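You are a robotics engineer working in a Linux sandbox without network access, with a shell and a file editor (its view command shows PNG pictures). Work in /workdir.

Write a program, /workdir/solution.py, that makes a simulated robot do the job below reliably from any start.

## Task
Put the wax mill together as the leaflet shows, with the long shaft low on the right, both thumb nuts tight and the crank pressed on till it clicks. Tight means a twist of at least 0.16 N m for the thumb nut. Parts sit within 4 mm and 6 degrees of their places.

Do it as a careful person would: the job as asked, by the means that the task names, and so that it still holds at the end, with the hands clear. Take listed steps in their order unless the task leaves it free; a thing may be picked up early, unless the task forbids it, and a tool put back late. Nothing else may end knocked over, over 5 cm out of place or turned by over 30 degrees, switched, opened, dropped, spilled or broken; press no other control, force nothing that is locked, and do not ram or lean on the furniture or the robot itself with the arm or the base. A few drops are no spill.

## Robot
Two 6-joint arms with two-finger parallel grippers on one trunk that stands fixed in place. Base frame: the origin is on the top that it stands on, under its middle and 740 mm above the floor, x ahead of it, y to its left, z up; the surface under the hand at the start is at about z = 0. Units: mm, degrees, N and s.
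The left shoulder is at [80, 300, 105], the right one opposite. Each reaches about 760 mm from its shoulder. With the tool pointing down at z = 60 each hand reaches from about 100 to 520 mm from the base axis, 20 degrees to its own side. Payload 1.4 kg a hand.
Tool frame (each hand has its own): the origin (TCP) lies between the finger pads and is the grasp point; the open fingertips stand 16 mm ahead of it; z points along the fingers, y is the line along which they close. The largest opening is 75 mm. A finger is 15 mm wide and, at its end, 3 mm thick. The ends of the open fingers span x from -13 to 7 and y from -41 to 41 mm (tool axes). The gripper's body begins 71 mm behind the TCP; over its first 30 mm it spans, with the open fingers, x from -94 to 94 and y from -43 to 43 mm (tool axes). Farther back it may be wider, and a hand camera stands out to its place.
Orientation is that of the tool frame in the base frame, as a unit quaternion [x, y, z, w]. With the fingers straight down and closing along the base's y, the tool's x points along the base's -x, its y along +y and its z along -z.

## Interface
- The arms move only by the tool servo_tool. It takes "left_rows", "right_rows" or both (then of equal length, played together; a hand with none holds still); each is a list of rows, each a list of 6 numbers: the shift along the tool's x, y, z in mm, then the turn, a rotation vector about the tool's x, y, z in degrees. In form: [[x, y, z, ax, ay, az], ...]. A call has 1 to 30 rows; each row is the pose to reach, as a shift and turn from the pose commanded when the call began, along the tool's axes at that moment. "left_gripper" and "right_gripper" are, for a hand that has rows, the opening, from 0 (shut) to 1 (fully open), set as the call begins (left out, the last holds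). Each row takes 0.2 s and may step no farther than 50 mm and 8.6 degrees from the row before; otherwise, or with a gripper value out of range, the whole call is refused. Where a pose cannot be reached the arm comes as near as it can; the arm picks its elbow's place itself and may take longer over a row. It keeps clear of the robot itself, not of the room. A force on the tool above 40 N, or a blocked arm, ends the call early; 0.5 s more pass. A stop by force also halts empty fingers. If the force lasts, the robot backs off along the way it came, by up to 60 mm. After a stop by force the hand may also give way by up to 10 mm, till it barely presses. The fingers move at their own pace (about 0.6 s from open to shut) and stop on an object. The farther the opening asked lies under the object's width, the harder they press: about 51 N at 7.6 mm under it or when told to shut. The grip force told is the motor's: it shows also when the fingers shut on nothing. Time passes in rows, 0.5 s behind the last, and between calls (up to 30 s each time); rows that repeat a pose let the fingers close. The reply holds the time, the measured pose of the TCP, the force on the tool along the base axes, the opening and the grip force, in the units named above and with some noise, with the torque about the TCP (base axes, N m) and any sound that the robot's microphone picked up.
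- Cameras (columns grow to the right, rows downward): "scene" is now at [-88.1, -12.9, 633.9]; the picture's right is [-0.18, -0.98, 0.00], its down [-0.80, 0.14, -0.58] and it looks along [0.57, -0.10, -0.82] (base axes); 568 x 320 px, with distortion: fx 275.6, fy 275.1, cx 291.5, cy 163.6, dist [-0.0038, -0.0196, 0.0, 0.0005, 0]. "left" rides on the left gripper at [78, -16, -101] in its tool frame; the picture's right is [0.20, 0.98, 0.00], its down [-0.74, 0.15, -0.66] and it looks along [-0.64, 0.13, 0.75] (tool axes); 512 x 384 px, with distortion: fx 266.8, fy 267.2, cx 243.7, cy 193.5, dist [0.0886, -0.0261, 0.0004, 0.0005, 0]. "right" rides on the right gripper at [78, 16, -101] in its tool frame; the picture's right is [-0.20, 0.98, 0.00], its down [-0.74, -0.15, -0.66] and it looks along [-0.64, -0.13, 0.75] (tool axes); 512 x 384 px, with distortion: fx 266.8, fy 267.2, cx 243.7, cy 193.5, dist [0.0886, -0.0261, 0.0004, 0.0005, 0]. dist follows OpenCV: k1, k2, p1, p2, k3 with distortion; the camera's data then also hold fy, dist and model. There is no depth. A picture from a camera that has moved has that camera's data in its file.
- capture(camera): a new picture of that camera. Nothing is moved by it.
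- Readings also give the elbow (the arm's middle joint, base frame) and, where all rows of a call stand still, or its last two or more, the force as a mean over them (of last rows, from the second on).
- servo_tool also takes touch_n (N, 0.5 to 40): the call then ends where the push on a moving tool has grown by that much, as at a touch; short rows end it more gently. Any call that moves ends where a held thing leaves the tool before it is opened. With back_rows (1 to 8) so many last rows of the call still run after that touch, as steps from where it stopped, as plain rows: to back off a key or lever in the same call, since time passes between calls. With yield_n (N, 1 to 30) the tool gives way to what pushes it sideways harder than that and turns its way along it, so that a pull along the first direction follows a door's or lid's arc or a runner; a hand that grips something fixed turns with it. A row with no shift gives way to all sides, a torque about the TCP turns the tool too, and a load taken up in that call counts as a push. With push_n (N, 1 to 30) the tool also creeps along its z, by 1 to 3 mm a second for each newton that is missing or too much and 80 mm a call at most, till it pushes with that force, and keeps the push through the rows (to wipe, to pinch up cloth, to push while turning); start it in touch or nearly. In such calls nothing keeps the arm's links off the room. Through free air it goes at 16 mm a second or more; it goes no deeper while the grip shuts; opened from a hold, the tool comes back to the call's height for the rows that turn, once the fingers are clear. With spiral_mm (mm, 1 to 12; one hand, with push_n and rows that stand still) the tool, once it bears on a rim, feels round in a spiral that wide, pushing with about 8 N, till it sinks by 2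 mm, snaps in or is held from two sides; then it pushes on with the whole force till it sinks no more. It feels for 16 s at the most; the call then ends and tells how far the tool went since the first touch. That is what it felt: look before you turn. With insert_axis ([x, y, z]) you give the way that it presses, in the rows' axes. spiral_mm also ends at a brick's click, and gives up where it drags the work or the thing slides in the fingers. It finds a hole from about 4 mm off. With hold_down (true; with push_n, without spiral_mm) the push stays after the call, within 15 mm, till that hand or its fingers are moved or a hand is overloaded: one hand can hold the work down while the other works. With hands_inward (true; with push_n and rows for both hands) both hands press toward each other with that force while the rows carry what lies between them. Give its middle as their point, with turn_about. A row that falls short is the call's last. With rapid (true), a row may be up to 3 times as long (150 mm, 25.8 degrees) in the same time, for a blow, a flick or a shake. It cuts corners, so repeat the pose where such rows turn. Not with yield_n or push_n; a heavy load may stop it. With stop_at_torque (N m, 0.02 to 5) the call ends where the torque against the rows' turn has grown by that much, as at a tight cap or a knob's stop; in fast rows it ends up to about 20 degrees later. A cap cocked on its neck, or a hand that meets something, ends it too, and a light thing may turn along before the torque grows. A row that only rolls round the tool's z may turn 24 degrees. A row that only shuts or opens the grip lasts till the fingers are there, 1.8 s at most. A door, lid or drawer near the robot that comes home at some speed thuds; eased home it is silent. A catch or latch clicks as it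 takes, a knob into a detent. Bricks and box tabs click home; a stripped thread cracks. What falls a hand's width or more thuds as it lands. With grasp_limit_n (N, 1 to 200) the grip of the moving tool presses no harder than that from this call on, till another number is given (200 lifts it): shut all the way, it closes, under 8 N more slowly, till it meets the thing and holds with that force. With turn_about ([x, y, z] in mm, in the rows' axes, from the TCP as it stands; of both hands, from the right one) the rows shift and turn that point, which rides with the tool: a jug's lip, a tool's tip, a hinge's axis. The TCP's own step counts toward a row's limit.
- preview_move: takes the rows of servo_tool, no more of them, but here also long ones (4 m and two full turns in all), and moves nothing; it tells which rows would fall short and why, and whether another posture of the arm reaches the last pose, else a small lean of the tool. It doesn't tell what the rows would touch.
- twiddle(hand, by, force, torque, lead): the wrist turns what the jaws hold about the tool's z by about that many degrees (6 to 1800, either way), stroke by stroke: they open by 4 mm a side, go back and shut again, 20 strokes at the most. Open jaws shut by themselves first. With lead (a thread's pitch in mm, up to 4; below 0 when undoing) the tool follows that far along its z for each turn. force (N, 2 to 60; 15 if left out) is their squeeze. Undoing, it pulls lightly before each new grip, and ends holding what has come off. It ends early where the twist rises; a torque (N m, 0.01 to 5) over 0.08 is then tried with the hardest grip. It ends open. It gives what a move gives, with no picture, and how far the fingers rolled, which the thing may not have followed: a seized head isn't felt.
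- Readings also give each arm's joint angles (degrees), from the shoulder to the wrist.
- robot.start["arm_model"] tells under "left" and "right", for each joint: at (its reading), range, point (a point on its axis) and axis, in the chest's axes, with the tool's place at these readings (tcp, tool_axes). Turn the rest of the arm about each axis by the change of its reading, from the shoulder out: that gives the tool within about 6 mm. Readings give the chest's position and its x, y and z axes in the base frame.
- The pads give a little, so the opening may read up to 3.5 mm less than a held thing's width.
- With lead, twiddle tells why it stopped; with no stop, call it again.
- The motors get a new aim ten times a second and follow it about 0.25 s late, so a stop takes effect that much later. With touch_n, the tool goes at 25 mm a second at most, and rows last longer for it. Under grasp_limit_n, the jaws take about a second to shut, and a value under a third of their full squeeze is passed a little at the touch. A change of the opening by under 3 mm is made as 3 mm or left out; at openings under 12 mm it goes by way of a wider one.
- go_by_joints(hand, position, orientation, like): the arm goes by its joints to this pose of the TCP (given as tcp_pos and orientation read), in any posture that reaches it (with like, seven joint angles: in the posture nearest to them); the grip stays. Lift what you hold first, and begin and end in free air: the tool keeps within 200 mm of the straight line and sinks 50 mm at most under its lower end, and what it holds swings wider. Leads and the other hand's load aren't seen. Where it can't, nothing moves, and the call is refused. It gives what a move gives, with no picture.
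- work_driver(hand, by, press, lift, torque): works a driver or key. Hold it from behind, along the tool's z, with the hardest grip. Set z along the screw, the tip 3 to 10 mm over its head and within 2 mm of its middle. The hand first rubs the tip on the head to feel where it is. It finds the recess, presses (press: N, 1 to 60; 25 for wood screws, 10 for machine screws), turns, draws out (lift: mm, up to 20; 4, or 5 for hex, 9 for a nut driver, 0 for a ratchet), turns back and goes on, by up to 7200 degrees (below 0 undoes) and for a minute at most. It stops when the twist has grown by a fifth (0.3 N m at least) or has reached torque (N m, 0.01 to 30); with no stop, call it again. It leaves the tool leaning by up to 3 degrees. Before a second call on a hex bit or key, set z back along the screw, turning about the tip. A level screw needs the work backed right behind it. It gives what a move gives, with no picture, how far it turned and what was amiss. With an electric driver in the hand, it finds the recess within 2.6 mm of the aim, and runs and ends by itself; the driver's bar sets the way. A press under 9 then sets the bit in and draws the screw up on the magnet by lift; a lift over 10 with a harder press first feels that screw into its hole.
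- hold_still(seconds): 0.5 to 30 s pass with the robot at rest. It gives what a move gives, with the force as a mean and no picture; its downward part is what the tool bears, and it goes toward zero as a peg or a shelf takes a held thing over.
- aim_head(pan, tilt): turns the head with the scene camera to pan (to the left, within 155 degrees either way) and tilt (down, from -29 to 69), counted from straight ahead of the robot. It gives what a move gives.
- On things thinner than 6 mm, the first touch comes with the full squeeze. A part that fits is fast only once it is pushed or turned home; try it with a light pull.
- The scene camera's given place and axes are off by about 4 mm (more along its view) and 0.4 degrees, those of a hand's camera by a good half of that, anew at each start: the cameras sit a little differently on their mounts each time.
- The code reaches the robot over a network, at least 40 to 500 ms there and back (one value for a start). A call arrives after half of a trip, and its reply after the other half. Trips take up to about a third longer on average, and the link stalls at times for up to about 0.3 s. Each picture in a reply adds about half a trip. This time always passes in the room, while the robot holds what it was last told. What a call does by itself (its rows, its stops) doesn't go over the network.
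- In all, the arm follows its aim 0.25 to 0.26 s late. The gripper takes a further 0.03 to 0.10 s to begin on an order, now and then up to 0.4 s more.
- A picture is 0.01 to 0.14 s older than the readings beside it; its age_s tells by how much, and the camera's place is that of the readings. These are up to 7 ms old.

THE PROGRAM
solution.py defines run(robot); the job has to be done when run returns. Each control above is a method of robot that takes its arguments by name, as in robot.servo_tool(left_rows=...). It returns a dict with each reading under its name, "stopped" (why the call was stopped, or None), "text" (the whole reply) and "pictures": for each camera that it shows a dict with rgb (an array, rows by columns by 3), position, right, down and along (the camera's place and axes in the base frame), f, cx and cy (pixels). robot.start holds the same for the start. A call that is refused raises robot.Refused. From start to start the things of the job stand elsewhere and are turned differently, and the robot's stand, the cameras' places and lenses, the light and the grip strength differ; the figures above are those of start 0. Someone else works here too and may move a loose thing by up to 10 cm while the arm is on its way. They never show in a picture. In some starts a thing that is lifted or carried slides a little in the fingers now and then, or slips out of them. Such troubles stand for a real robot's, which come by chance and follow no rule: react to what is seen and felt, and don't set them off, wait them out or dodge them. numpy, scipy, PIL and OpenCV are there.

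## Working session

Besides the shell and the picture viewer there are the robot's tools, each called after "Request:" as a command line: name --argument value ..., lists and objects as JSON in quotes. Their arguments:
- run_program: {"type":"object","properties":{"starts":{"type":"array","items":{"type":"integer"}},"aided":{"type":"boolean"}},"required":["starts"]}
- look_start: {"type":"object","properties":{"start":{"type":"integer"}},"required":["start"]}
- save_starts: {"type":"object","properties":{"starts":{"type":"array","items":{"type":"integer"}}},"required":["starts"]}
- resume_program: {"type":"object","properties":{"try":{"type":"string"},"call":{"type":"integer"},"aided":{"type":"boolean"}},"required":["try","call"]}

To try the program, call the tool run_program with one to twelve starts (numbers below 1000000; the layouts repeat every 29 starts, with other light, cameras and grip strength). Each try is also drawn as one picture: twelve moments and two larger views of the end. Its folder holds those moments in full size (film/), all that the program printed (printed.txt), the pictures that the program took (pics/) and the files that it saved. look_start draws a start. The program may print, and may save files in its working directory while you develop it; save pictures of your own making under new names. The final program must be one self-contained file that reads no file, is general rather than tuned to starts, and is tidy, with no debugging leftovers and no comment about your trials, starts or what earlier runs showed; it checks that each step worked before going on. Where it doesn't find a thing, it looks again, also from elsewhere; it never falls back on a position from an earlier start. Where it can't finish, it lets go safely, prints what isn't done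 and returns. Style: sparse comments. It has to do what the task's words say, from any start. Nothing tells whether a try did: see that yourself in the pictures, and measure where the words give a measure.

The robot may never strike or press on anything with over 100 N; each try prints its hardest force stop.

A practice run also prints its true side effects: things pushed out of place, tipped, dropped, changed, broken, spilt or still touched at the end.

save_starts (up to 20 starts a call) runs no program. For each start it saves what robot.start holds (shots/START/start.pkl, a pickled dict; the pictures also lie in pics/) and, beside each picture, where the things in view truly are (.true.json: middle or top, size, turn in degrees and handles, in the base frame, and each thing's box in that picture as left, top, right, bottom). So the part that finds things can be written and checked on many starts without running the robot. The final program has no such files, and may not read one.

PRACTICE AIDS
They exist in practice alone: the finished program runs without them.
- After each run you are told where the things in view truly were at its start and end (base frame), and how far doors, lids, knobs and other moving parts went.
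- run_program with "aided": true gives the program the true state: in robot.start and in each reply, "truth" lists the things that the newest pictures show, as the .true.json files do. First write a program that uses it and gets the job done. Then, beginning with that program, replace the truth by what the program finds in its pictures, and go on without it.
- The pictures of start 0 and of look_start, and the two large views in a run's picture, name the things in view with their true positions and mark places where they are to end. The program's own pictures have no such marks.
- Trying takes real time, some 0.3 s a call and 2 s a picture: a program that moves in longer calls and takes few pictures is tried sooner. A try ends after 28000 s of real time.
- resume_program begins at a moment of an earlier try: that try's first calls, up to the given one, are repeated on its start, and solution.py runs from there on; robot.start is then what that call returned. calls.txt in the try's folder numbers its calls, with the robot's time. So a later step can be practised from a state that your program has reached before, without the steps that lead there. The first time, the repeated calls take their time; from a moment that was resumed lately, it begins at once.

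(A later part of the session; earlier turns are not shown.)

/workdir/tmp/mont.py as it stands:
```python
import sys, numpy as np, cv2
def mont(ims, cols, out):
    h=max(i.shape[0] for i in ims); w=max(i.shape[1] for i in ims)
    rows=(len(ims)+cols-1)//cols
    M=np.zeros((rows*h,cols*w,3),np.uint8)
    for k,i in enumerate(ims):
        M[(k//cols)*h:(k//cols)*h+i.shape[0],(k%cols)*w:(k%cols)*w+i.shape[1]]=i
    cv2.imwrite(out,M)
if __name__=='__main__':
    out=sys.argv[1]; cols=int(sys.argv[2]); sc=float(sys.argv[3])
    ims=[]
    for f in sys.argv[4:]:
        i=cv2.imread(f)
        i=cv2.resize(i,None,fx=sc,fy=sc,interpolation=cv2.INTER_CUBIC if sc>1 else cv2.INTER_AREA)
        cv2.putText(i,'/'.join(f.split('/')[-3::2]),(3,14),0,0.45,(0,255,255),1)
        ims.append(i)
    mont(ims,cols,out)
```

Request:
run_program --starts '[2]'

```text
start 2: the program ran to its end; ended at 26 s after 24 calls; force stops 0; side effects: none; picture: runs/003_start2/film.png
truly, at the start (base frame, mm): copper trough middle [484.0, 143.0, 23.0], turned 6.0 degrees; long shaft roller middle [268.0, 325.0, 30.0], turned 90.0 degrees; short shaft roller middle [358.0, 340.0, 30.0], turned -90.0 degrees; bearing block middle [163.0, -45.0, 15.0], turned 34.0 degrees; bridge plate middle [440.0, -223.0, 14.0], turned 84.0 degrees; feed board middle [207.0, 85.0, 6.0], turned -114.0 degrees; thumb nut middle [159.0, -271.0, 9.0], turned 71.0 degrees; mill crank middle [276.0, -176.0, 13.0], turned 24.0 degrees; leaflet middle [631.0, -143.0, 133.0], turned -89.0 degrees
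truly, at the end (base frame, mm): copper trough middle [484.0, 143.0, 23.0], turned 6.0 degrees; long shaft roller middle [268.0, 325.0, 30.0], turned 90.0 degrees; short shaft roller middle [358.0, 340.0, 30.0], turned -90.0 degrees; bearing block middle [163.0, -45.0, 15.0], turned 34.0 degrees; bridge plate middle [439.0, -224.0, 14.0], turned 84.0 degrees; feed board middle [207.0, 85.0, 6.0], turned -114.0 degrees; thumb nut middle [159.0, -271.0, 9.0], turned 71.0 degrees; mill crank middle [276.0, -176.0, 13.0], turned 24.0 degrees; leaflet middle [631.0, -143.0, 133.0], turned -89.0 degrees
 344.1]
right_tcp_pos: [400.7, -298.8, 153.0]
right_orientation: [0.002, 1.0, 0.002, 0.002]
right_force: [-5.3, 0.5, -2.2]
right_wrist_torque: [-0.01, -0.04, 0.01]
right_opening: 75.0
right_gripper_force: 0.1
right_joint angles: [0.1, 26.3, 0.0, 65.7, 87.8, 89.8, 0.3]
right_elbow: [197.2, -300.1, 342.1]
right hand out of reach, approached as far as the arm can: row 1 (row 1: joint 4 at its end (1 is at the shoulder); short by 6.0 mm and 0.0 degrees)
right joints allow a turn about the tool's z of: [120.0, -120.0]
chest position: [0.3, -0.0, 105.0]
chest axes: [[1.0, 0.0, 0.0], [0.0, 1.0, 0.0], [0.0, 0.0, 1.0]]
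head pan, tilt: [-5.0, 50.0]
right cmd [ 600 -270  300] err [  -4.    -1.3 -149.1] [-0.1  0.3  0. ] None [] [3.3, 56.5, 0.0, 16.0, 77.8, 91.5, 3.0] [-2.0, -0.7, 0.8]
right cmd [ 545 -270  215] err [   2.3    1.  -145.3] [-0.2 -0.6  0.1] None [] [4.0, 30.5, 0.0, 80.9, 38.1, 91.8, 3.4] [7.0, 0.1, 1.3]
right cmd [ 510 -270  150] err [   6.8    1.1 -132. ] [-0.4 -2.6  0.1] None [] [4.2, 25.5, 0.0, 101.5, 20.5, 91.9, 3.7] [-4.2, -1.7, 17.9]
right cmd [ 520 -270  300] err [  -2.7    0.6 -144.3] [-0.1 -0.6  0.1] None [] [4.2, 23.4, 0.0, 71.8, 54.3, 92.0, 3.8] [-5.6, -0.9, -1.8]
right cmd [ 600 -150  300] err [ -17.2  -23.5 -142.1] [-0.4 -1.4  0.2] None [] [14.8, 54.2, 0.0, 19.4, 75.8, 97.3, 12.9] [-3.5, -0.1, -0.6]
right cmd [ 545 -150  215] err [ -18.9  -23.5 -145.7] [-0.2 -0.6  0.1] None [] [16.7, 29.9, 0.0, 81.7, 38.8, 98.3, 14.5] [4.5, 1.6, 0.2]
right cmd [ 510 -150  150] err [ -11.4  -24.  -132.9] [-0.4 -2.3  0.2] None [] [17.8, 26.0, 0.0, 100.6, 22.2, 99.0, 15.4] [-4.8, -4.3, 20.6]
right cmd [ 520 -150  300] err [ -21.7  -25.  -147.2] [ 0.1 -0.6  0.2] None [] [17.7, 23.5, 0.0, 72.1, 55.0, 98.9, 15.6] [1.3, 1.3, -1.0]
right cmd [600 -30 300] err [ -45.2  -64.9 -146.9] [-0.6 -1.2  0.1] None [] [24.5, 55.0, 0.0, 18.7, 77.3, 102.0, 21.4] [-4.0, -2.1, -0.8]
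right cmd [545 -30 215] err [ -46.   -65.6 -145.1] [-0.2 -0.5  0.1] None [] [27.5, 31.4, 0.0, 79.0, 41.9, 103.4, 24.1] [4.9, 2.1, 0.0]
right cmd [510 -30 150] err [ -39.2  -64.7 -133.3] [-0.3 -2.9  0.6] None [] [29.7, 27.3, 0.0, 98.6, 24.5, 105.3, 26.1] [-3.3, -4.9, 18.1]
right cmd [520 -30 300] err [ -48.4  -64.4 -145.1] [ 0.1 -0.6  0.2] None [] [29.4, 26.2, 0.0, 67.4, 59.2, 104.5, 26.1] [-5.3, -4.1, -2.7]
taken dict_keys(['stopped', 'text', 'taken', 'pictures'])
right cmd [ 400 -300  300] err [ -47.1  -66.1 -149.8] [-0.1 -0.3  0.3] None [] [-11.2, 15.8, 0.0, 80.7, 83.2, 89.8, -10.9] [-2.0, 0.4, -2.7]
```

```bash
cd /workdir; ls -R runs/003_start2; head -c 1500 runs/003_start2/printed.txt; cat runs/003_start2/calls.txt | head; python3 tmp/mont.py tmp/a.png 3 1 runs/003_start2/pics/*right.png
```

```text
runs/003_start2:
calls.txt
film
film.png
pics
printed.txt
solution.py

runs/003_start2/film:
00_0s.png
01_5s.png
02_5s.png
03_10s.png
04_10s.png
05_16s.png
06_16s.png
07_21s.png
08_21s.png
09_26s.png
10_26s.png
11_26s.png

runs/003_start2/pics:
000_left.json
000_left.png
000_right.json
000_right.png
000_scene.json
000_scene.png
003_right.json
003_right.png
005_right.json
005_right.png
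008_right.json
008_right.png
012_right.json
012_right.png
014_right.json
014_right.png
016_right.json
016_right.png
020_right.json
020_right.png
022_right.json
022_right.png
024_right.json
024_right.png
028_scene.json
028_scene.png
/workdir/runs/003_start2 ['.link', 'solution.py', 'printed.txt', 'pics'] 3.13.15 (main, Aug  5 2026, 12:25:43) [GCC 15.3.0] True 2
right cmd [ 400 -300  300] err [   0.7    1.2 -147. ] [-0.2 -0.2  0.2] None [] [0.1, 26.3, 0.0, 65.7, 87.8, 89.8, 0.3] [-5.3, 0.5, -2.2]
time_s: 0.8
left_tcp_pos: [398.6, 297.5, 131.4]
left_orientation: [0.0, 1.0, -0.002, 0.001]
left_force: [-0.7, -0.2, -0.3]
left_wrist_torque: [0.01, -0.01, -0.01]
left_opening: 75.0
left_gripper_force: 0.1
left_joint angles: [0.3, 25.0, 0.0, 72.6, 82.4, 89.8, 0.4]
left_elbow: [191.0, 298.7, 344.1]
right_tcp_pos: [400.7, -298.8, 153.0]
right_orientation: [0.002, 1.0, 0.002, 0.002]
right_force: [-5.3, 0.5, -2.2]
right_wrist_torque: [-0.01, -0.04, 0.01]
right_opening: 75.0
right_gripper_force: 0.1
right_joint angles: [0.1, 26.3, 0.0, 65.7, 87.8, 89.8, 0.3]
right_elbow: [197.2, -300.1, 342.1]
right hand out of reach, approached as far as the arm can: row 1 (row 1: joint 4 at its end (1 is at the shoulder); short by 6.0 mm and 0.0 degrees)
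right joints allow a turn about the tool's z of: [120.0, -120.0]
chest position: [0.3, -0.0, 105.0]
chest axes: [[1.0, 0.0, 0.0], [0.0, 1.0, 0.0], [0.0, 0.0, 1.0]]
head pan, tilt: [-5.0, 50.0]
right cmd [ 600 -270  300] err [  -4.    -1.3 -149.1] [-0.1  0.3  0. ] None [] [3.3, 56.5, 0.0, 16.0, 77.8, 91.5, 3.0] [-2.0, -0.7, 0.8]
right cmd [ 545 -270  215] err [   2.3    1.  -145.3] [-0.2 -0.6  0.1] None [] [4.0, 30.5, 0.0, 80.9, 38.1, 91.8, 3.4] [7.0, 0.1, 1.3]
right cmd [ 510 -270  1 0.8 s servo_tool
2 2.9 s servo_tool
3 3.2 s capture
4 4.9 s servo_tool
5 5.1 s capture
6 6.5 s servo_tool
7 6.7 s capture
8 8.7 s servo_tool
9 10.2 s servo_tool
10 10.4 s capture
```

View /workdir/tmp/a.png

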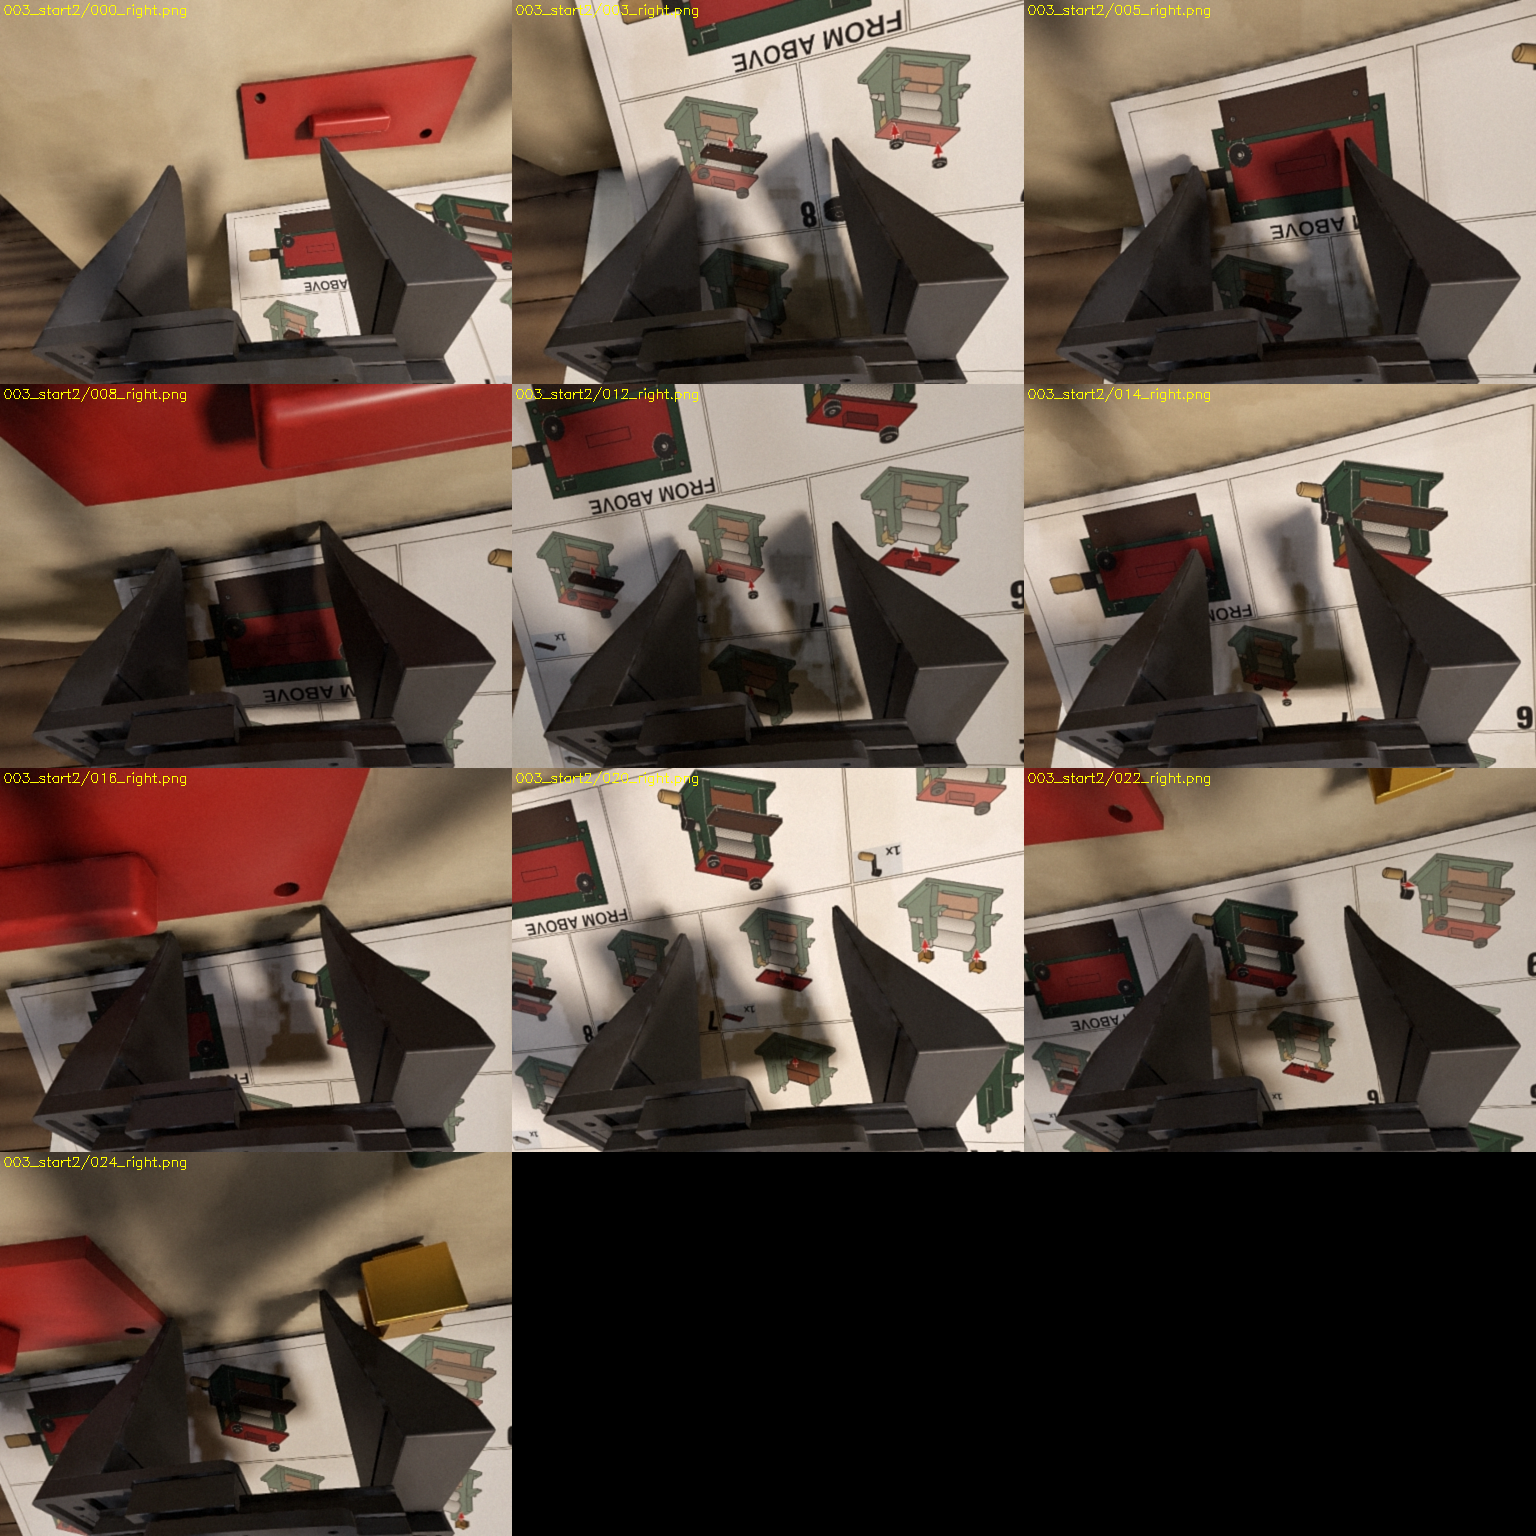

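View /workdir/runs/003_start2/film.png

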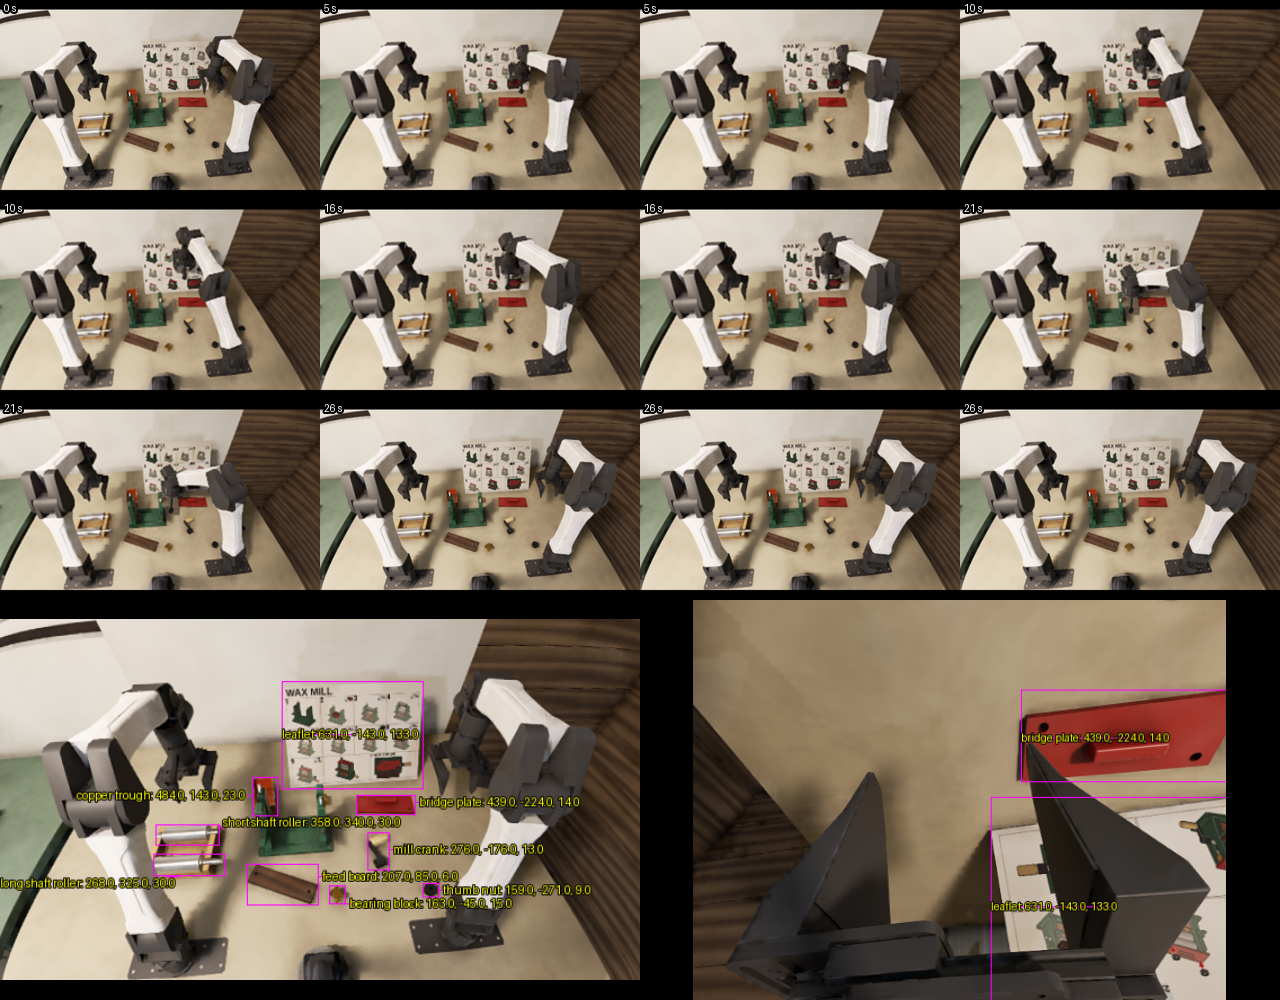

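```bash
cd /workdir; mkdir -p dev; cat > dev/kin.py <<'E'
import numpy as np
from scipy.spatial.transform import Rotation as Rot

def pose(R,p):
    M=np.eye(4); M[:3,:3]=R; M[:3,3]=p; return M
DOWN=np.diag([-1.,1,-1])
def ori(yaw=0,pitch=0,roll=0):
    return Rot.from_euler('ZYX',[yaw,-pitch,roll],degrees=True).as_matrix()@DOWN
def rotv(v):
    v=np.asarray(v,float); a=np.sqrt(v@v)
    if a<1e-12: return np.eye(3)
    x,y,z=v/a; K=np.array([[0,-z,y],[z,0,-x],[-y,x,0]])
    return np.eye(3)+np.sin(a)*K+(1-np.cos(a))*K@K
def logr(R): return Rot.from_matrix(R).as_rotvec()
class Arm:
    def __init__(s,start,h):
        m=start['arm_model'][h]; k=[0,1,3,4,5,6]
        s.at=np.array(m['at'])[k]; s.rng=np.array(m['range'])[k]
        s.pt=np.array(m['point'])[k]+start['chest position']; ax=np.array(m['axis'])[k]
        s.ax=ax/np.linalg.norm(ax,axis=1)[:,None]
        s.T0=pose(Rot.from_matrix(np.array(m['tool_axes']).T).as_matrix(),np.array(m['tcp'])+start['chest position'])
    def fk(s,q,jac=False):
        R=np.eye(3); t=np.zeros(3); A=[];P=[]
        for i in range(6):
            A.append(R@s.ax[i]); P.append(R@s.pt[i]+t)
            Ri=rotv(s.ax[i]*np.radians(q[i]-s.at[i]))
            t=t+R@(s.pt[i]-Ri@s.pt[i]); R=R@Ri
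        T=pose(R,t)@s.T0
        if not jac: return T
        A=np.array(A);P=np.array(P)
        return T,np.vstack([np.cross(A,T[:3,3]-P).T,A.T]),P
    def ik(s,T,q=None):
        if q is None:
            q=s.at.copy(); d=T[:2,3]-s.pt[0,:2]; q[0]=np.degrees(np.arctan2(d[1],d[0]))*s.ax[0,2]
        q=np.array(q,float)
        for it in range(60):
            F,J,_=s.fk(q,True)
            e=np.r_[T[:3,3]-F[:3,3],200*logr(T[:3,:3]@F[:3,:3].T)]
            if e@e<0.01: break
            J[3:]*=200
            dq=np.degrees(np.linalg.solve(J.T@J+25*np.eye(6),J.T@e))
            q+=dq*min(1,25/np.abs(dq).max())
        q=(q+180)%360-180
        m=np.minimum(q-s.rng[:,0],s.rng[:,1]-q).min()
        return q,(m if e@e<1 else -99)
E
cat > tmp/t.py <<'E'
import sys; sys.path.insert(0,'dev')
from kin import *
import pickle
st=pickle.load(open('shots/2/start.pkl','rb'))
a=Arm(st,'right')
print(a.fk([14.8, 54.2,  19.4, 75.8, 97.3, 12.9])[:3,3], 600-17.2,-150-23.5,300-142.1)
np.set_printoptions(linewidth=200,suppress=True,precision=0)
for pitch in (0,10,20,30,45):
    print('pitch',pitch)
    for z in (0,20,50,100,130,150,170,200,230,260,300):
        print('%4d'%z,' '.join('%4d'%a.ik(pose(ori(0,pitch),[60+r,-300,z]))[1] for r in range(60,700,30)))
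print('    ',' '.join('%4d'%r for r in range(60,700,30)))
E
python3 tmp/t.py
```

```text
[ 582.96465334 -173.71452955  157.62170288] 582.8 -173.5 157.9
pitch 0
   0   17   21   26   31   37   42   41   39   37   34   31   27   21   13  -99  -99  -99  -99  -99  -99  -99  -99
  20   21   24   29   34   37   37   36   35   33   30   27   23   17    9  -99  -99  -99  -99  -99  -99  -99  -99
  50   15   21   25   27   29   29   29   28   26   24   21   16   10    0  -99  -99  -99  -99  -99  -99  -99  -99
 100    4    9   12   15   17   18   18   17   16   13   10    5   -2  -99  -99  -99  -99  -99  -99  -99  -99  -99
 130   -1    2    6    8   10   11   11   10    9    6    3   -2  -19  -99  -99  -99  -99  -99  -99  -99  -99  -99
 150   -5   -1    1    4    5    6    6    6    4    1   -2   -9  -99  -99  -99  -99  -99  -99  -99  -99  -99  -99
 170   -9   -5   -2    0    1    2    2    1    0   -3   -8  -19  -99  -99  -99  -99  -99  -99  -99  -99  -99  -99
 200  -14  -11   -8   -6   -5   -4   -4   -5   -8  -11  -19  -99  -99  -99  -99  -99  -99  -99  -99  -99  -99  -99
 230  -20  -17  -15  -13  -12  -11  -12  -14  -17  -23  -99  -99  -99  -99  -99  -99  -99  -99  -99  -99  -99  -99
 260  -26  -24  -21  -20  -19  -19  -20  -23  -30  -99  -99  -99  -99  -99  -99  -99  -99  -99  -99  -99  -99  -99
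 300  -35  -33  -31  -31  -31  -32  -37  -99  -99  -99  -99  -99  -99  -99  -99  -99  -99  -99  -99  -99  -99  -99
pitch 10
   0   13   16   20   24   29   35   42   48   49   47   45   42   38   33   26   14  -99  -99  -99  -99  -99  -99
  20   18   20   24   28   33   38   44   46   45   43   41   38   34   29   22    3  -99  -99  -99  -99  -99  -99
  50   15   22   28   32   35   37   38   38   38   36   34   31   28   22   14  -99  -99  -99  -99  -99  -99  -99
 100    5   11   16   20   23   25   26   27   26   25   23   20   16   10  -99  -99  -99  -99  -99  -99  -99  -99
 130    0    5   10   14   16   18   20   20   20   19   16   13    9    0  -99  -99  -99  -99  -99  -99  -99  -99
 150   -2    2    6    9   12   14   15   16   15   14   12    8    2  -99  -99  -99  -99  -99  -99  -99  -99  -99
 170   -6   -1    2    5    8   10   11   11   10    9    7    3   -4  -99  -99  -99  -99  -99  -99  -99  -99  -99
 200  -11   -7   -3    0    1    3    4    4    3    1   -1   -7  -99  -99  -99  -99  -99  -99  -99  -99  -99  -99
 230  -16  -12   -9   -6   -4   -3   -2   -3   -4   -6  -12  -99  -99  -99  -99  -99  -99  -99  -99  -99  -99  -99
 260  -22  -18  -15  -13  -11  -10  -10  -11  -13  -18  -99  -99  -99  -99  -99  -99  -99  -99  -99  -99  -99  -99
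 300  -30  -27  -25  -23  -22  -22  -23  -26  -99  -99  -99  -99  -99  -99  -99  -99  -99  -99  -99  -99  -99  -99
pitch 20
   0   11   12   14   17   22   27   32   38   45   52   59   57   54   50   46   40   31  -99  -99  -99  -99  -99
  20   16   16   18   21   25   30   35   41   48   55   54   52   50   46   42   36   26  -99  -99  -99  -99  -99
  50   13   22   25   28   31   36   41   46   49   49   48   46   43   40   35   29   16  -99  -99  -99  -99  -99
 100    6   13   20   25   29   33   35   37   38   38   37   35   33   29   24   15  -99  -99  -99  -99  -99  -99
 130    2    8   14   19   23   26   28   30   31   31   30   28   26   22   15  -99  -99  -99  -99  -99  -99  -99
 150    0    5   10   15   19   22   24   26   26   26   25   24   21   16    8  -99  -99  -99  -99  -99  -99  -99
 170   -2    2    7   11   15   18   20   21   22   22   21   19   15   10  -99  -99  -99  -99  -99  -99  -99  -99
 200   -7   -2    1    5    9   11   13   14   15   14   13   11    6   -3  -99  -99  -99  -99  -99  -99  -99  -99
 230  -12   -7   -3    0    2    5    6    7    7    7    5    1   -6  -99  -99  -99  -99  -99  -99  -99  -99  -99
 260  -17  -13   -9   -6   -3   -1    0    0    0   -1   -4  -13  -99  -99  -99  -99  -99  -99  -99  -99  -99  -99
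 300  -25  -21  -18  -15  -13  -11  -11  -11  -13  -19  -99  -99  -99  -99  -99  -99  -99  -99  -99  -99  -99  -99
pitch 30
   0    0    9    9   11   14   18   23   28   35   41   48   56   63   67   64   59   54   47   24  -99  -99  -99
  20    2   13   14   15   18   22   26   32   37   44   51   58   66   63   60   56   50   43  -99  -99  -99  -99
  50    8   17   21   22   24   28   32   37   42   48   55   61   59   57   54   50   44   36  -99  -99  -99  -99
 100    7   15   23   29   35   38   42   47   49   50   50   50   48   46   43   39   32  -99  -99  -99  -99  -99
 130    4   11   18   24   29   34   37   40   42   43   43   43   41   39   36   31   22  -99  -99  -99  -99  -99
 150    2    9   15   20   25   30   33   36   37   38   39   38   37   35   31   25    9  -99  -99  -99  -99  -99
 170    0    6   12   17   22   26   29   31   33   34   34   34   32   30   26   19  -99  -99  -99  -99  -99  -99
 200   -3    2    7   12   16   20   22   25   26   27   27   26   25   22   16  -99  -99  -99  -99  -99  -99  -99
 230   -7   -2    2    6   10   13   16   18   19   20   20   19   16   12  -99  -99  -99  -99  -99  -99  -99  -99
 260  -11   -7   -2    1    4    7   10   11   12   13   12   10    6  -99  -99  -99  -99  -99  -99  -99  -99  -99
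 300  -18  -14  -10   -6   -3   -1    0    1    2    1    0   -7  -99  -99  -99  -99  -99  -99  -99  -99  -99  -99
pitch 45
   0  -27  -19   -6    2    3    5    9   14   19   25   32   39   46   53   62   70   80   75   68   54   29  -99
  20  -21  -12   -1    7    7    9   12   17   22   28   34   41   48   55   63   72   80   76   67   51   22  -99
  50  -12   -5    4   14   14   15   18   22   27   32   38   45   51   59   67   76   74   70   63   46  -99  -99
 100    0    5   12   20   26   27   29   32   36   41   47   53   59   66   69   67   64   60   53   29  -99  -99
 130    5   10   17   24   31   34   36   39   43   47   52   58   65   64   63   61   57   53   44  -99  -99  -99
 150    6   13   20   26   33   39   41   44   47   52   57   60   60   60   58   56   53   48   35  -99  -99  -99
 170    4   12   19   25   32   38   43   47   50   53   55   56   56   55   54   51   48   42   20  -99  -99  -99
 200    2    9   15   21   27   32   37   41   44   46   48   49   49   48   47   44   40   32  -99  -99  -99  -99
 230    0    6   12   17   22   27   31   35   38   40   41   42   42   41   39   36   30  -99  -99  -99  -99  -99
 260   -3    2    7   13   17   22   25   29   31   33   34   35   35   33   31   26  -99  -99  -99  -99  -99  -99
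 300   -8   -3    1    6   10   14   17   20   22   24   25   25   23   21   15  -99  -99  -99  -99  -99  -99  -99
       60   90  120  150  180  210  240  270  300  330  360  390  420  450  480  510  540  570  600  630  660  690
```

```bash
cd /workdir; cat > dev/bot.py <<'E'
from kin import *
import pickle
class Bot:
    def __init__(s,robot):
        s.r=robot; s.last=robot.start; s.log=[]
        s.arm={h:Arm(robot.start,h) for h in('left','right')}
        s.cmd={h:s.pose(h) for h in s.arm}
    def pose(s,h):
        return pose(Rot.from_quat(s.last[h+'_orientation']).as_matrix(),s.last[h+'_tcp_pos'])
    def q(s,h): return np.array(s.last[h+'_joint angles'])[[0,1,3,4,5,6]]
    def play(s,h,Ts,verbose=True,**kw):
        for i in range(0,len(Ts),30):
            C=np.linalg.inv(s.cmd[h]); rows=[]
            for T in Ts[i:i+30]:
                D=C@T; rows.append([float(x) for x in np.r_[D[:3,3],np.degrees(logr(D[:3,:3]))]])
            s.last=s.r.servo_tool(**{h+'_rows':rows},**kw)
            s.cmd[h]=Ts[i:i+30][-1]
            E=np.linalg.inv(s.cmd[h])@s.pose(h)
            if verbose: print(h,'cmd',np.round(s.cmd[h][:3,3],1),'err',np.round(s.pose(h)[:3,3]-s.cmd[h][:3,3],1),np.round(np.degrees(logr(E[:3,:3])),1),s.last['stopped'],s.q(h),s.last[h+'_force'],s.last[h+'_opening'])
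            if s.last['stopped'] or 'out of reach' in s.last['text']:
                print(s.last['text']); s.cmd[h]=s.pose(h); return False
        return True
    def line(s,h,T,step=30,astep=7,hold=0,**kw):
        A=s.cmd[h]; v=logr(T[:3,:3]@A[:3,:3].T); d=T[:3,3]-A[:3,3]
        n=int(max(1,np.ceil(np.linalg.norm(d)/step),np.ceil(np.degrees(np.linalg.norm(v))/astep)))
        Ts=[pose(rotv(v*k/n)@A[:3,:3],A[:3,3]+d*k/n) for k in range(1,n+1)]
        return s.play(h,Ts+[T]*hold,**kw)
    def joint(s,h,T,hold=1,**kw):
        a=s.arm[h]; q0,_=a.ik(s.cmd[h],s.q(h)); q1,m=a.ik(T)
        if m<1: print('unreachable',np.round(T[:3,3]),m,q1); return False
        n=2
        while True:
            Ts=[a.fk(q0+(q1-q0)*k/n) for k in range(n+1)]
            if all(np.linalg.norm(A[:3,3]-B[:3,3])<40 and np.linalg.norm(logr(A[:3,:3].T@B[:3,:3]))<0.135 for A,B in zip(Ts,Ts[1:])): break
            n+=1
        return s.play(h,Ts[1:]+[Ts[-1]]*hold,**kw)
    def snap(s,c):
        p=s.r.capture(camera=c)['pictures'][c]
        s.log.append(dict(cam=c,pic=p,last={k:v for k,v in s.last.items() if k!='pictures'}))
        return p
    def save(s): pickle.dump(s.log,open('log.pkl','wb'))
E
cat > solution.py <<'E'
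import sys; sys.path.insert(0,'/workdir/dev')
from bot import *
def run(robot):
    b=Bot(robot)
    h='right'
    b.joint(h,pose(ori(0,35),[450,-300,260]))
    for y in(-290,-190,-90,10):
        yaw=0
        for x,z,p in((600,300,60),(555,225,60),(520,160,60)):
            if b.joint(h,pose(ori(yaw,p),[x,y,z])): b.snap(h)
        b.joint(h,pose(ori(0,50),[500,y,280]))
    b.save()
E
```

```text
(no output)
```

Request:
run_program --starts '[2]'

```text
start 2: the program ran to its end; ended at 26 s after 24 calls; force stops 0; side effects: none; picture: runs/004_start2/film.png
truly, at the start (base frame, mm): copper trough middle [484.0, 143.0, 23.0], turned 6.0 degrees; long shaft roller middle [268.0, 325.0, 30.0], turned 90.0 degrees; short shaft roller middle [358.0, 340.0, 30.0], turned -90.0 degrees; bearing block middle [163.0, -45.0, 15.0], turned 34.0 degrees; bridge plate middle [440.0, -223.0, 14.0], turned 84.0 degrees; feed board middle [207.0, 85.0, 6.0], turned -114.0 degrees; thumb nut middle [159.0, -271.0, 9.0], turned 71.0 degrees; mill crank middle [276.0, -176.0, 13.0], turned 24.0 degrees; leaflet middle [631.0, -143.0, 133.0], turned -89.0 degrees
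truly, at the end (base frame, mm): copper trough middle [484.0, 143.0, 23.0], turned 6.0 degrees; long shaft roller middle [268.0, 325.0, 30.0], turned 90.0 degrees; short shaft roller middle [358.0, 340.0, 30.0], turned -90.0 degrees; bearing block middle [163.0, -45.0, 15.0], turned 34.0 degrees; bridge plate middle [440.0, -223.0, 14.0], turned 84.0 degrees; feed board middle [207.0, 85.0, 6.0], turned -114.0 degrees; thumb nut middle [159.0, -271.0, 9.0], turned 71.0 degrees; thumb nut middle [233.0, -442.0, 9.0], turned 106.0 degrees; mill crank middle [276.0, -176.0, 13.0], turned 24.0 degrees; leaflet middle [631.0, -143.0, 133.0], turned -89.0 degrees
right cmd [ 450. -300.  260.] err [ 2.4  1.7 -1.6] [0.  0.1 0. ] None [ 0.3 10.2 66.3 68.6 90.1  0.2] [2.2, 0.2, 3.3] 75.0
right cmd [ 600. -290.  300.] err [-1.2 -0.5 -1.2] [ 0.   0.3 -0.2] None [ 1.3 24.2 53.1 43.  91.2  0.5] [-3.3, 0.0, -3.6] 75.0
right cmd [ 555. -290.  225.] err [ 0.3  1.2 -2.9] [-0.1  0.3 -0.4] None [ 1.7  8.3 92.2 19.8 91.4  0.5] [2.8, -0.2, 0.7] 75.0
right cmd [ 520. -290.  160.] err [ 0.3  0.  -1.1] [-0.1  0.3 -0.4] None [  1.7   1.7 113.7   4.7  91.4   0.5] [2.1, 0.6, 1.1] 75.0
right cmd [ 500. -290.  280.] err [-0.5  0.   0.8] [-0.  -0.3 -0.1] None [ 1.7  6.9 73.3 49.5 91.3  1. ] [-1.9, -0.5, -1.5] 75.0
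right cmd [ 600. -190.  300.] err [-0.5  2.   1.3] [ 0.1  0.  -0.1] None [ 15.1  29.5  44.4  47.  103.1   7.6] [4.2, 1.4, 3.2] 75.0
right cmd [ 555. -190.  225.] err [-2.9  1.3 -1.1] [-0.   0.3 -0.3] None [ 16.7  11.4  87.7  22.2 104.4   8.3] [2.7, 1.1, 1.3] 75.0
right cmd [ 520. -190.  160.] err [ 0.8 -0.4  0.7] [-0.   0.3 -0.3] None [ 17.9   5.6 108.9   7.  105.4   9. ] [2.7, 1.3, 0.1] 75.0
right cmd [ 500. -190.  280.] err [-0.6  1.   0.1] [ 0.  -0.3 -0.3] None [ 18.1  11.5  67.6  52.  103.8  11.6] [-2.5, -1.5, -2.8] 75.0
unreachable [600. -90. 300.] -99 [ 26.6874879   48.86643978  10.51915476  62.18946296 112.79655354
  13.68180071]
right cmd [555. -90. 225.] err [-0.8  0.2 -2.5] [-0.1  0.3 -0.2] None [ 29.4  21.4  74.4  28.  115.   15.6] [-0.5, -0.9, -0.5] 75.0
right cmd [520. -90. 160.] err [ 0.9 -0.3 -2.4] [-0.   0.5 -0.3] None [ 31.7  15.2  97.3  12.2 116.9  17.1] [2.5, 1.1, 0.3] 75.0
right cmd [500. -90. 280.] err [ 0.2 -2.   0.3] [ 0.1 -0.1 -0. ] None [ 31.5  24.4  49.2  61.  113.7  21.4] [-3.9, -2.0, -3.2] 75.0
unreachable [600.  10. 300.] -99 [ 36.57921333  46.3979981   22.79        55.55690849 120.98217402
  19.93129875]
right cmd [555.  10. 225.] err [-2.1  3.2  1.1] [ 0.1  0.3 -0.2] None [ 40.2  40.   44.1  43.3 124.   22.9] [-0.1, -0.4, 1.8] 75.0
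right cmd [520.  10. 160.] err [ 1.   1.7 -3.4] [ 0.2  0.3 -0.4] None [ 42.6  29.9  75.9  22.7 125.9  24.6] [1.7, 1.1, 0.9] 75.0
unreachable [500.  10. 280.] -99 [ 42.31500353  42.11081461  22.79        73.29725853 121.03243858
  30.15763874]
```

```bash
cd /workdir; cat > tmp/t.py <<'E'
import sys; sys.path.insert(0,'tmp')
from mont import *
import glob
fs=sorted(glob.glob('runs/004_start2/pics/*right.png'))[1:]
ims=[cv2.rotate(cv2.imread(f),cv2.ROTATE_180) for f in fs]
mont(ims,4,'tmp/a.png')
E
python3 tmp/t.py
```

```text
(no output)
```

View /workdir/tmp/a.png

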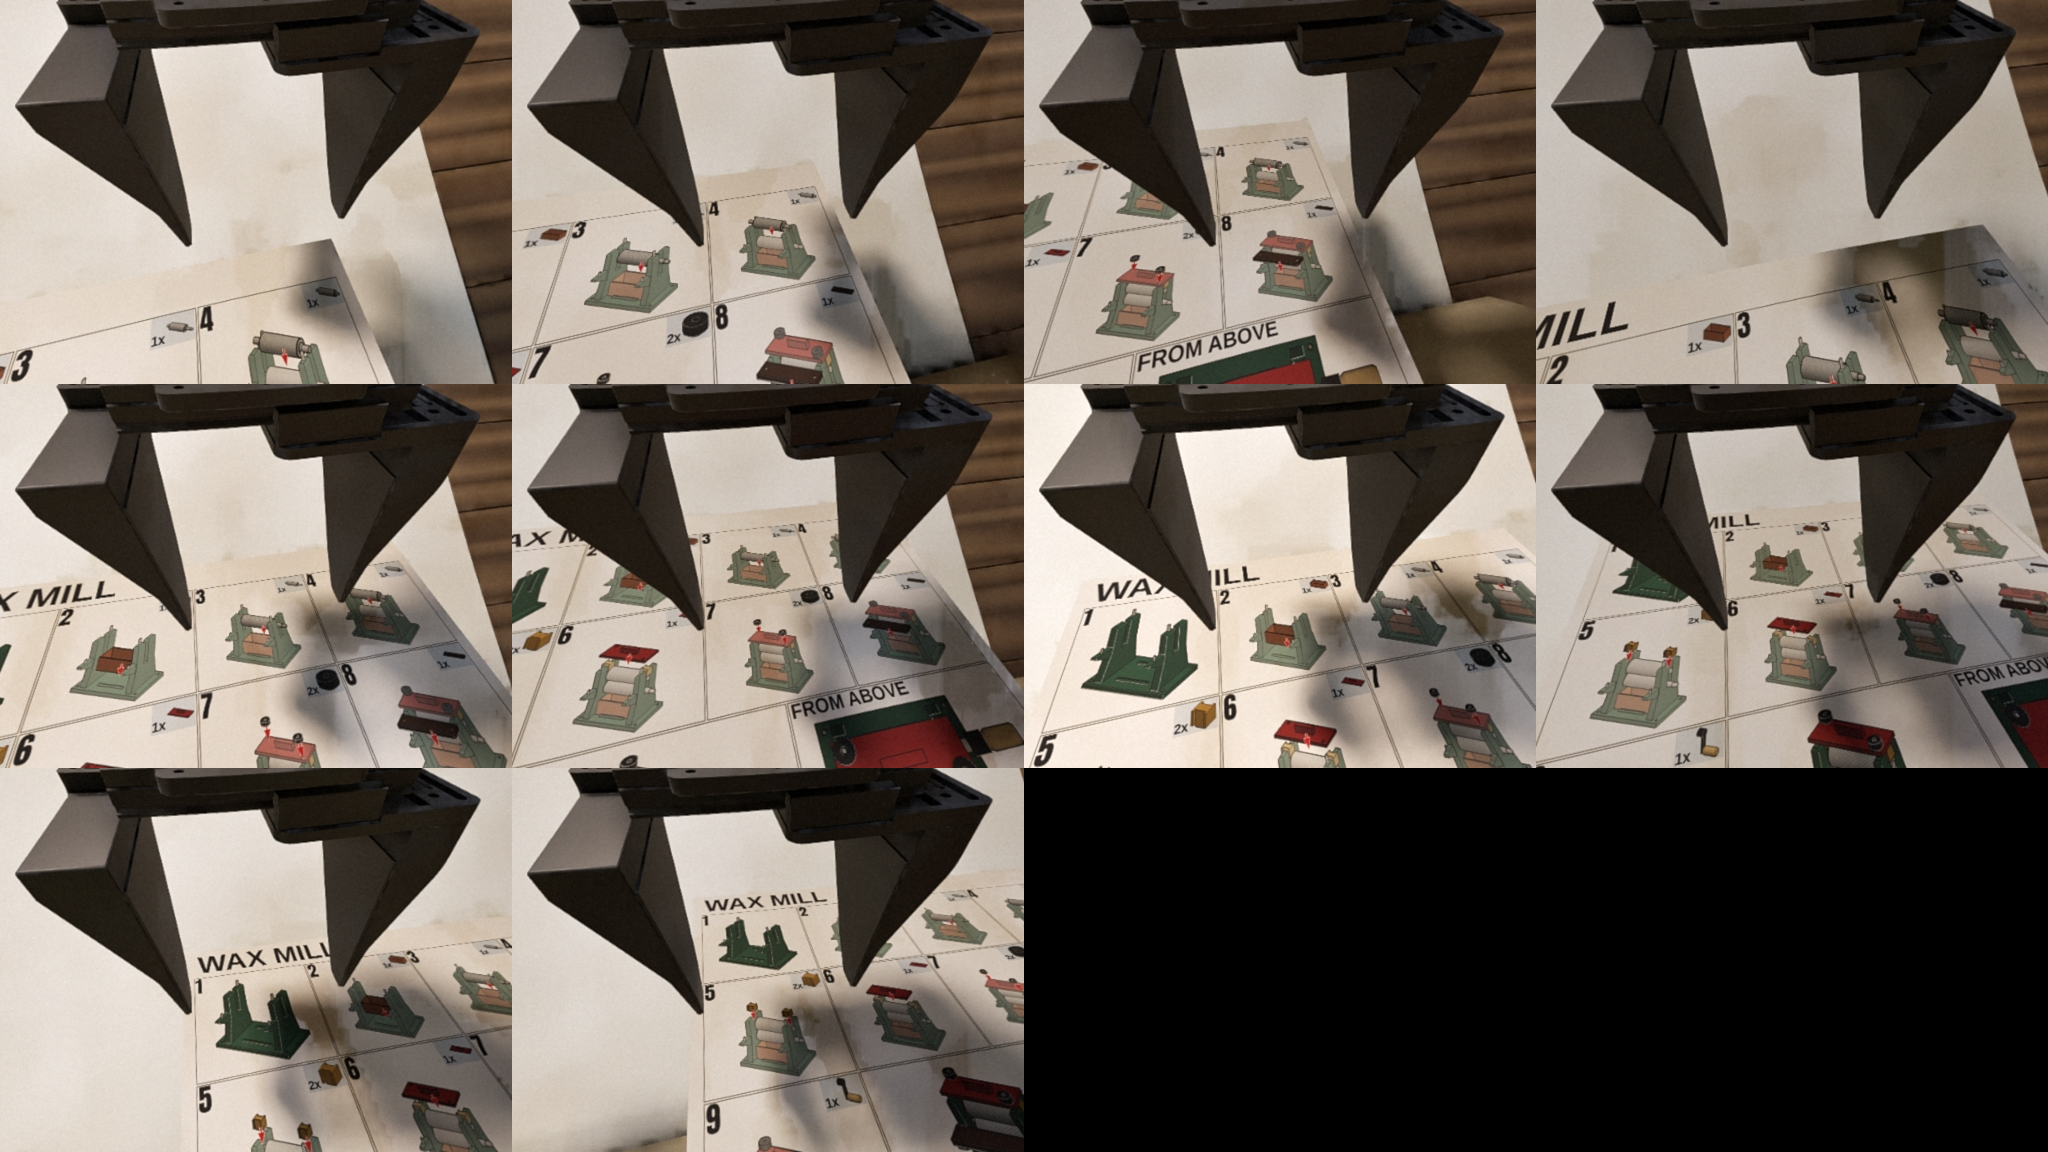

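```bash
cd /workdir; cat >> dev/bot.py <<'E'
CAMP={'left':np.array([78,-16,-101.]),'right':np.array([78,16,-101.])}
def view(h,target,dist,yaw,pitch,roll=0,off=24):
    """tool pose whose camera sees target at `off` degrees from the tool's z, `dist` away"""
    R=ori(yaw,pitch,roll); a=np.radians(off)
    d=np.array([-np.sin(a),-np.sign(CAMP[h][1])*0.1,np.cos(a)]); d/=np.linalg.norm(d)
    return pose(R,np.array(target)-R@(CAMP[h]+d*dist))
E
cat > solution.py <<'E'
import sys; sys.path.insert(0,'/workdir/dev')
from bot import *
def run(robot):
    b=Bot(robot)
    F=np.array([340,50,70.])
    b.joint('left',pose(ori(0,35),[430,300,250]))
    b.joint('right',pose(ori(0,35),[430,-300,250]))
    for h,sg in(('right',1),('left',-1)):
        for yaw,p,d,tg in((50,25,300,(0,0,0)),(20,25,290,(0,0,0)),(0,35,270,(0,0,0)),(0,50,270,(0,0,0)),(30,50,260,(0,0,0)),(60,50,260,(0,0,0)),(90,45,260,(0,0,0)),(90,25,290,(0,0,0)),(70,20,230,(0,-60,50)),(90,45,200,(0,-60,20)),(90,60,200,(0,-70,10)),(115,45,250,(0,-40,10))):
            T=view(h,F+np.array(tg)*[1,sg,1],d,yaw*sg,p)
            if b.joint(h,T): b.snap(h)
        b.joint(h,pose(ori(0,35),[430,-sg*300,250]))
    b.save()
E
cat > tmp/t.py <<'E'
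import sys; sys.path.insert(0,'dev')
from bot import *
st=pickle.load(open('shots/2/start.pkl','rb'))
F=np.array([340,50,70.])
for h,sg in(('right',1),('left',-1)):
    a=Arm(st,h)
    for yaw,p,d,tg in((50,25,300,(0,0,0)),(20,25,290,(0,0,0)),(0,35,270,(0,0,0)),(0,50,270,(0,0,0)),(30,50,260,(0,0,0)),(60,50,260,(0,0,0)),(90,45,260,(0,0,0)),(90,25,290,(0,0,0)),(70,20,230,(0,-60,50)),(90,45,200,(0,-60,20)),(90,60,200,(0,-70,10)),(115,45,250,(0,-40,10))):
        T=view(h,F+np.array(tg)*[1,sg,1],d,yaw*sg,p)
        q,m=a.ik(T); print(yaw,p,T[:3,3].round(),(T[:3,:3]@CAMP[h]+T[:3,3]).round(),q.round(),round(m))
E
python3 tmp/t.py
```

```text
50 25 [257. -27. 207.] [ 172. -103.  266.] [55.  3. 83. 69. 92.  4.] 19
20 25 [237.  26. 201.] [125.   3. 259.] [ 65.  15.  71.  76. 107.  42.] 12
0 35 [232.  61. 170.] [110.  77. 208.] [ 73.  21.  70.  77. 123.  69.] 11
0 50 [209.  61. 139.] [ 82.  77. 144.] [ 82.  18.  87.  66. 139.  78.] 22
30 50 [230.  -2. 136.] [112. -52. 141.] [ 71. -13. 123.  27. 120.  29.] 52
60 50 [271. -50. 136.] [ 193. -152.  141.] [ 46. -22. 131.  21.  79.  -9.] 44
90 45 [330. -65. 146.] [ 314. -192.  163.] [ 29.   1. 105.  49.  52. -52.] 39
90 25 [327. -54. 201.] [ 311. -168.  259.] [ 39.  14.  72.  78.  71. -48.] 10
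70 20 [316. -56. 216.] [ 264. -152.  285.] [ 43.  14.  67.  81.  81. -26.] 7
90 45 [336. -69. 145.] [ 320. -196.  161.] [ 28.   2. 104.  50.  51. -54.] 38
90 60 [336. -91. 118.] [ 320. -218.  101.] [ 17.  -2. 120.  34.  34. -58.] 32
115 45 [377. -90. 153.] [ 416. -211.  169.] [ 21.  25.  71.  88.  45. -96.] 0
50 25 [257. 127. 207.] [172. 203. 266.] [ 40. -13.  98.  70.  86.  -9.] 18
20 25 [237.  74. 201.] [125.  97. 259.] [ 55.  -6.  93.  72. 104.  33.] 16
0 35 [232.  39. 170.] [110.  23. 208.] [ 67.  -1.  97.  69. 122.  62.] 19
0 50 [209.  39. 139.] [ 82.  23. 144.] [ 79.  -5. 112.  60. 139.  73.] 28
30 50 [230. 102. 136.] [112. 152. 141.] [ 61. -36. 137.  33. 113.  21.] 38
60 50 [271. 150. 136.] [193. 252. 141.] [ 22. -34. 136.  35.  62. -27.] 39
90 45 [330. 165. 146.] [314. 292. 163.] [ 10.  -2. 106.  66.  46. -76.] 22
90 25 [327. 154. 201.] [311. 268. 259.] [ 23.   3.  83.  83.  67. -65.] 5
70 20 [316. 156. 216.] [264. 252. 285.] [ 27.   2.  81.  82.  77. -41.] 6
90 45 [336. 169. 145.] [320. 296. 161.] [  9.  -1. 105.  67.  46. -77.] 21
90 60 [336. 191. 118.] [320. 318. 101.] [ -3.   4. 113.  68.  30. -96.] 20
115 45 [377. 190. 153.] [416. 311. 169.] [   5.   24.   74.  101.   48. -117.] -13
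```

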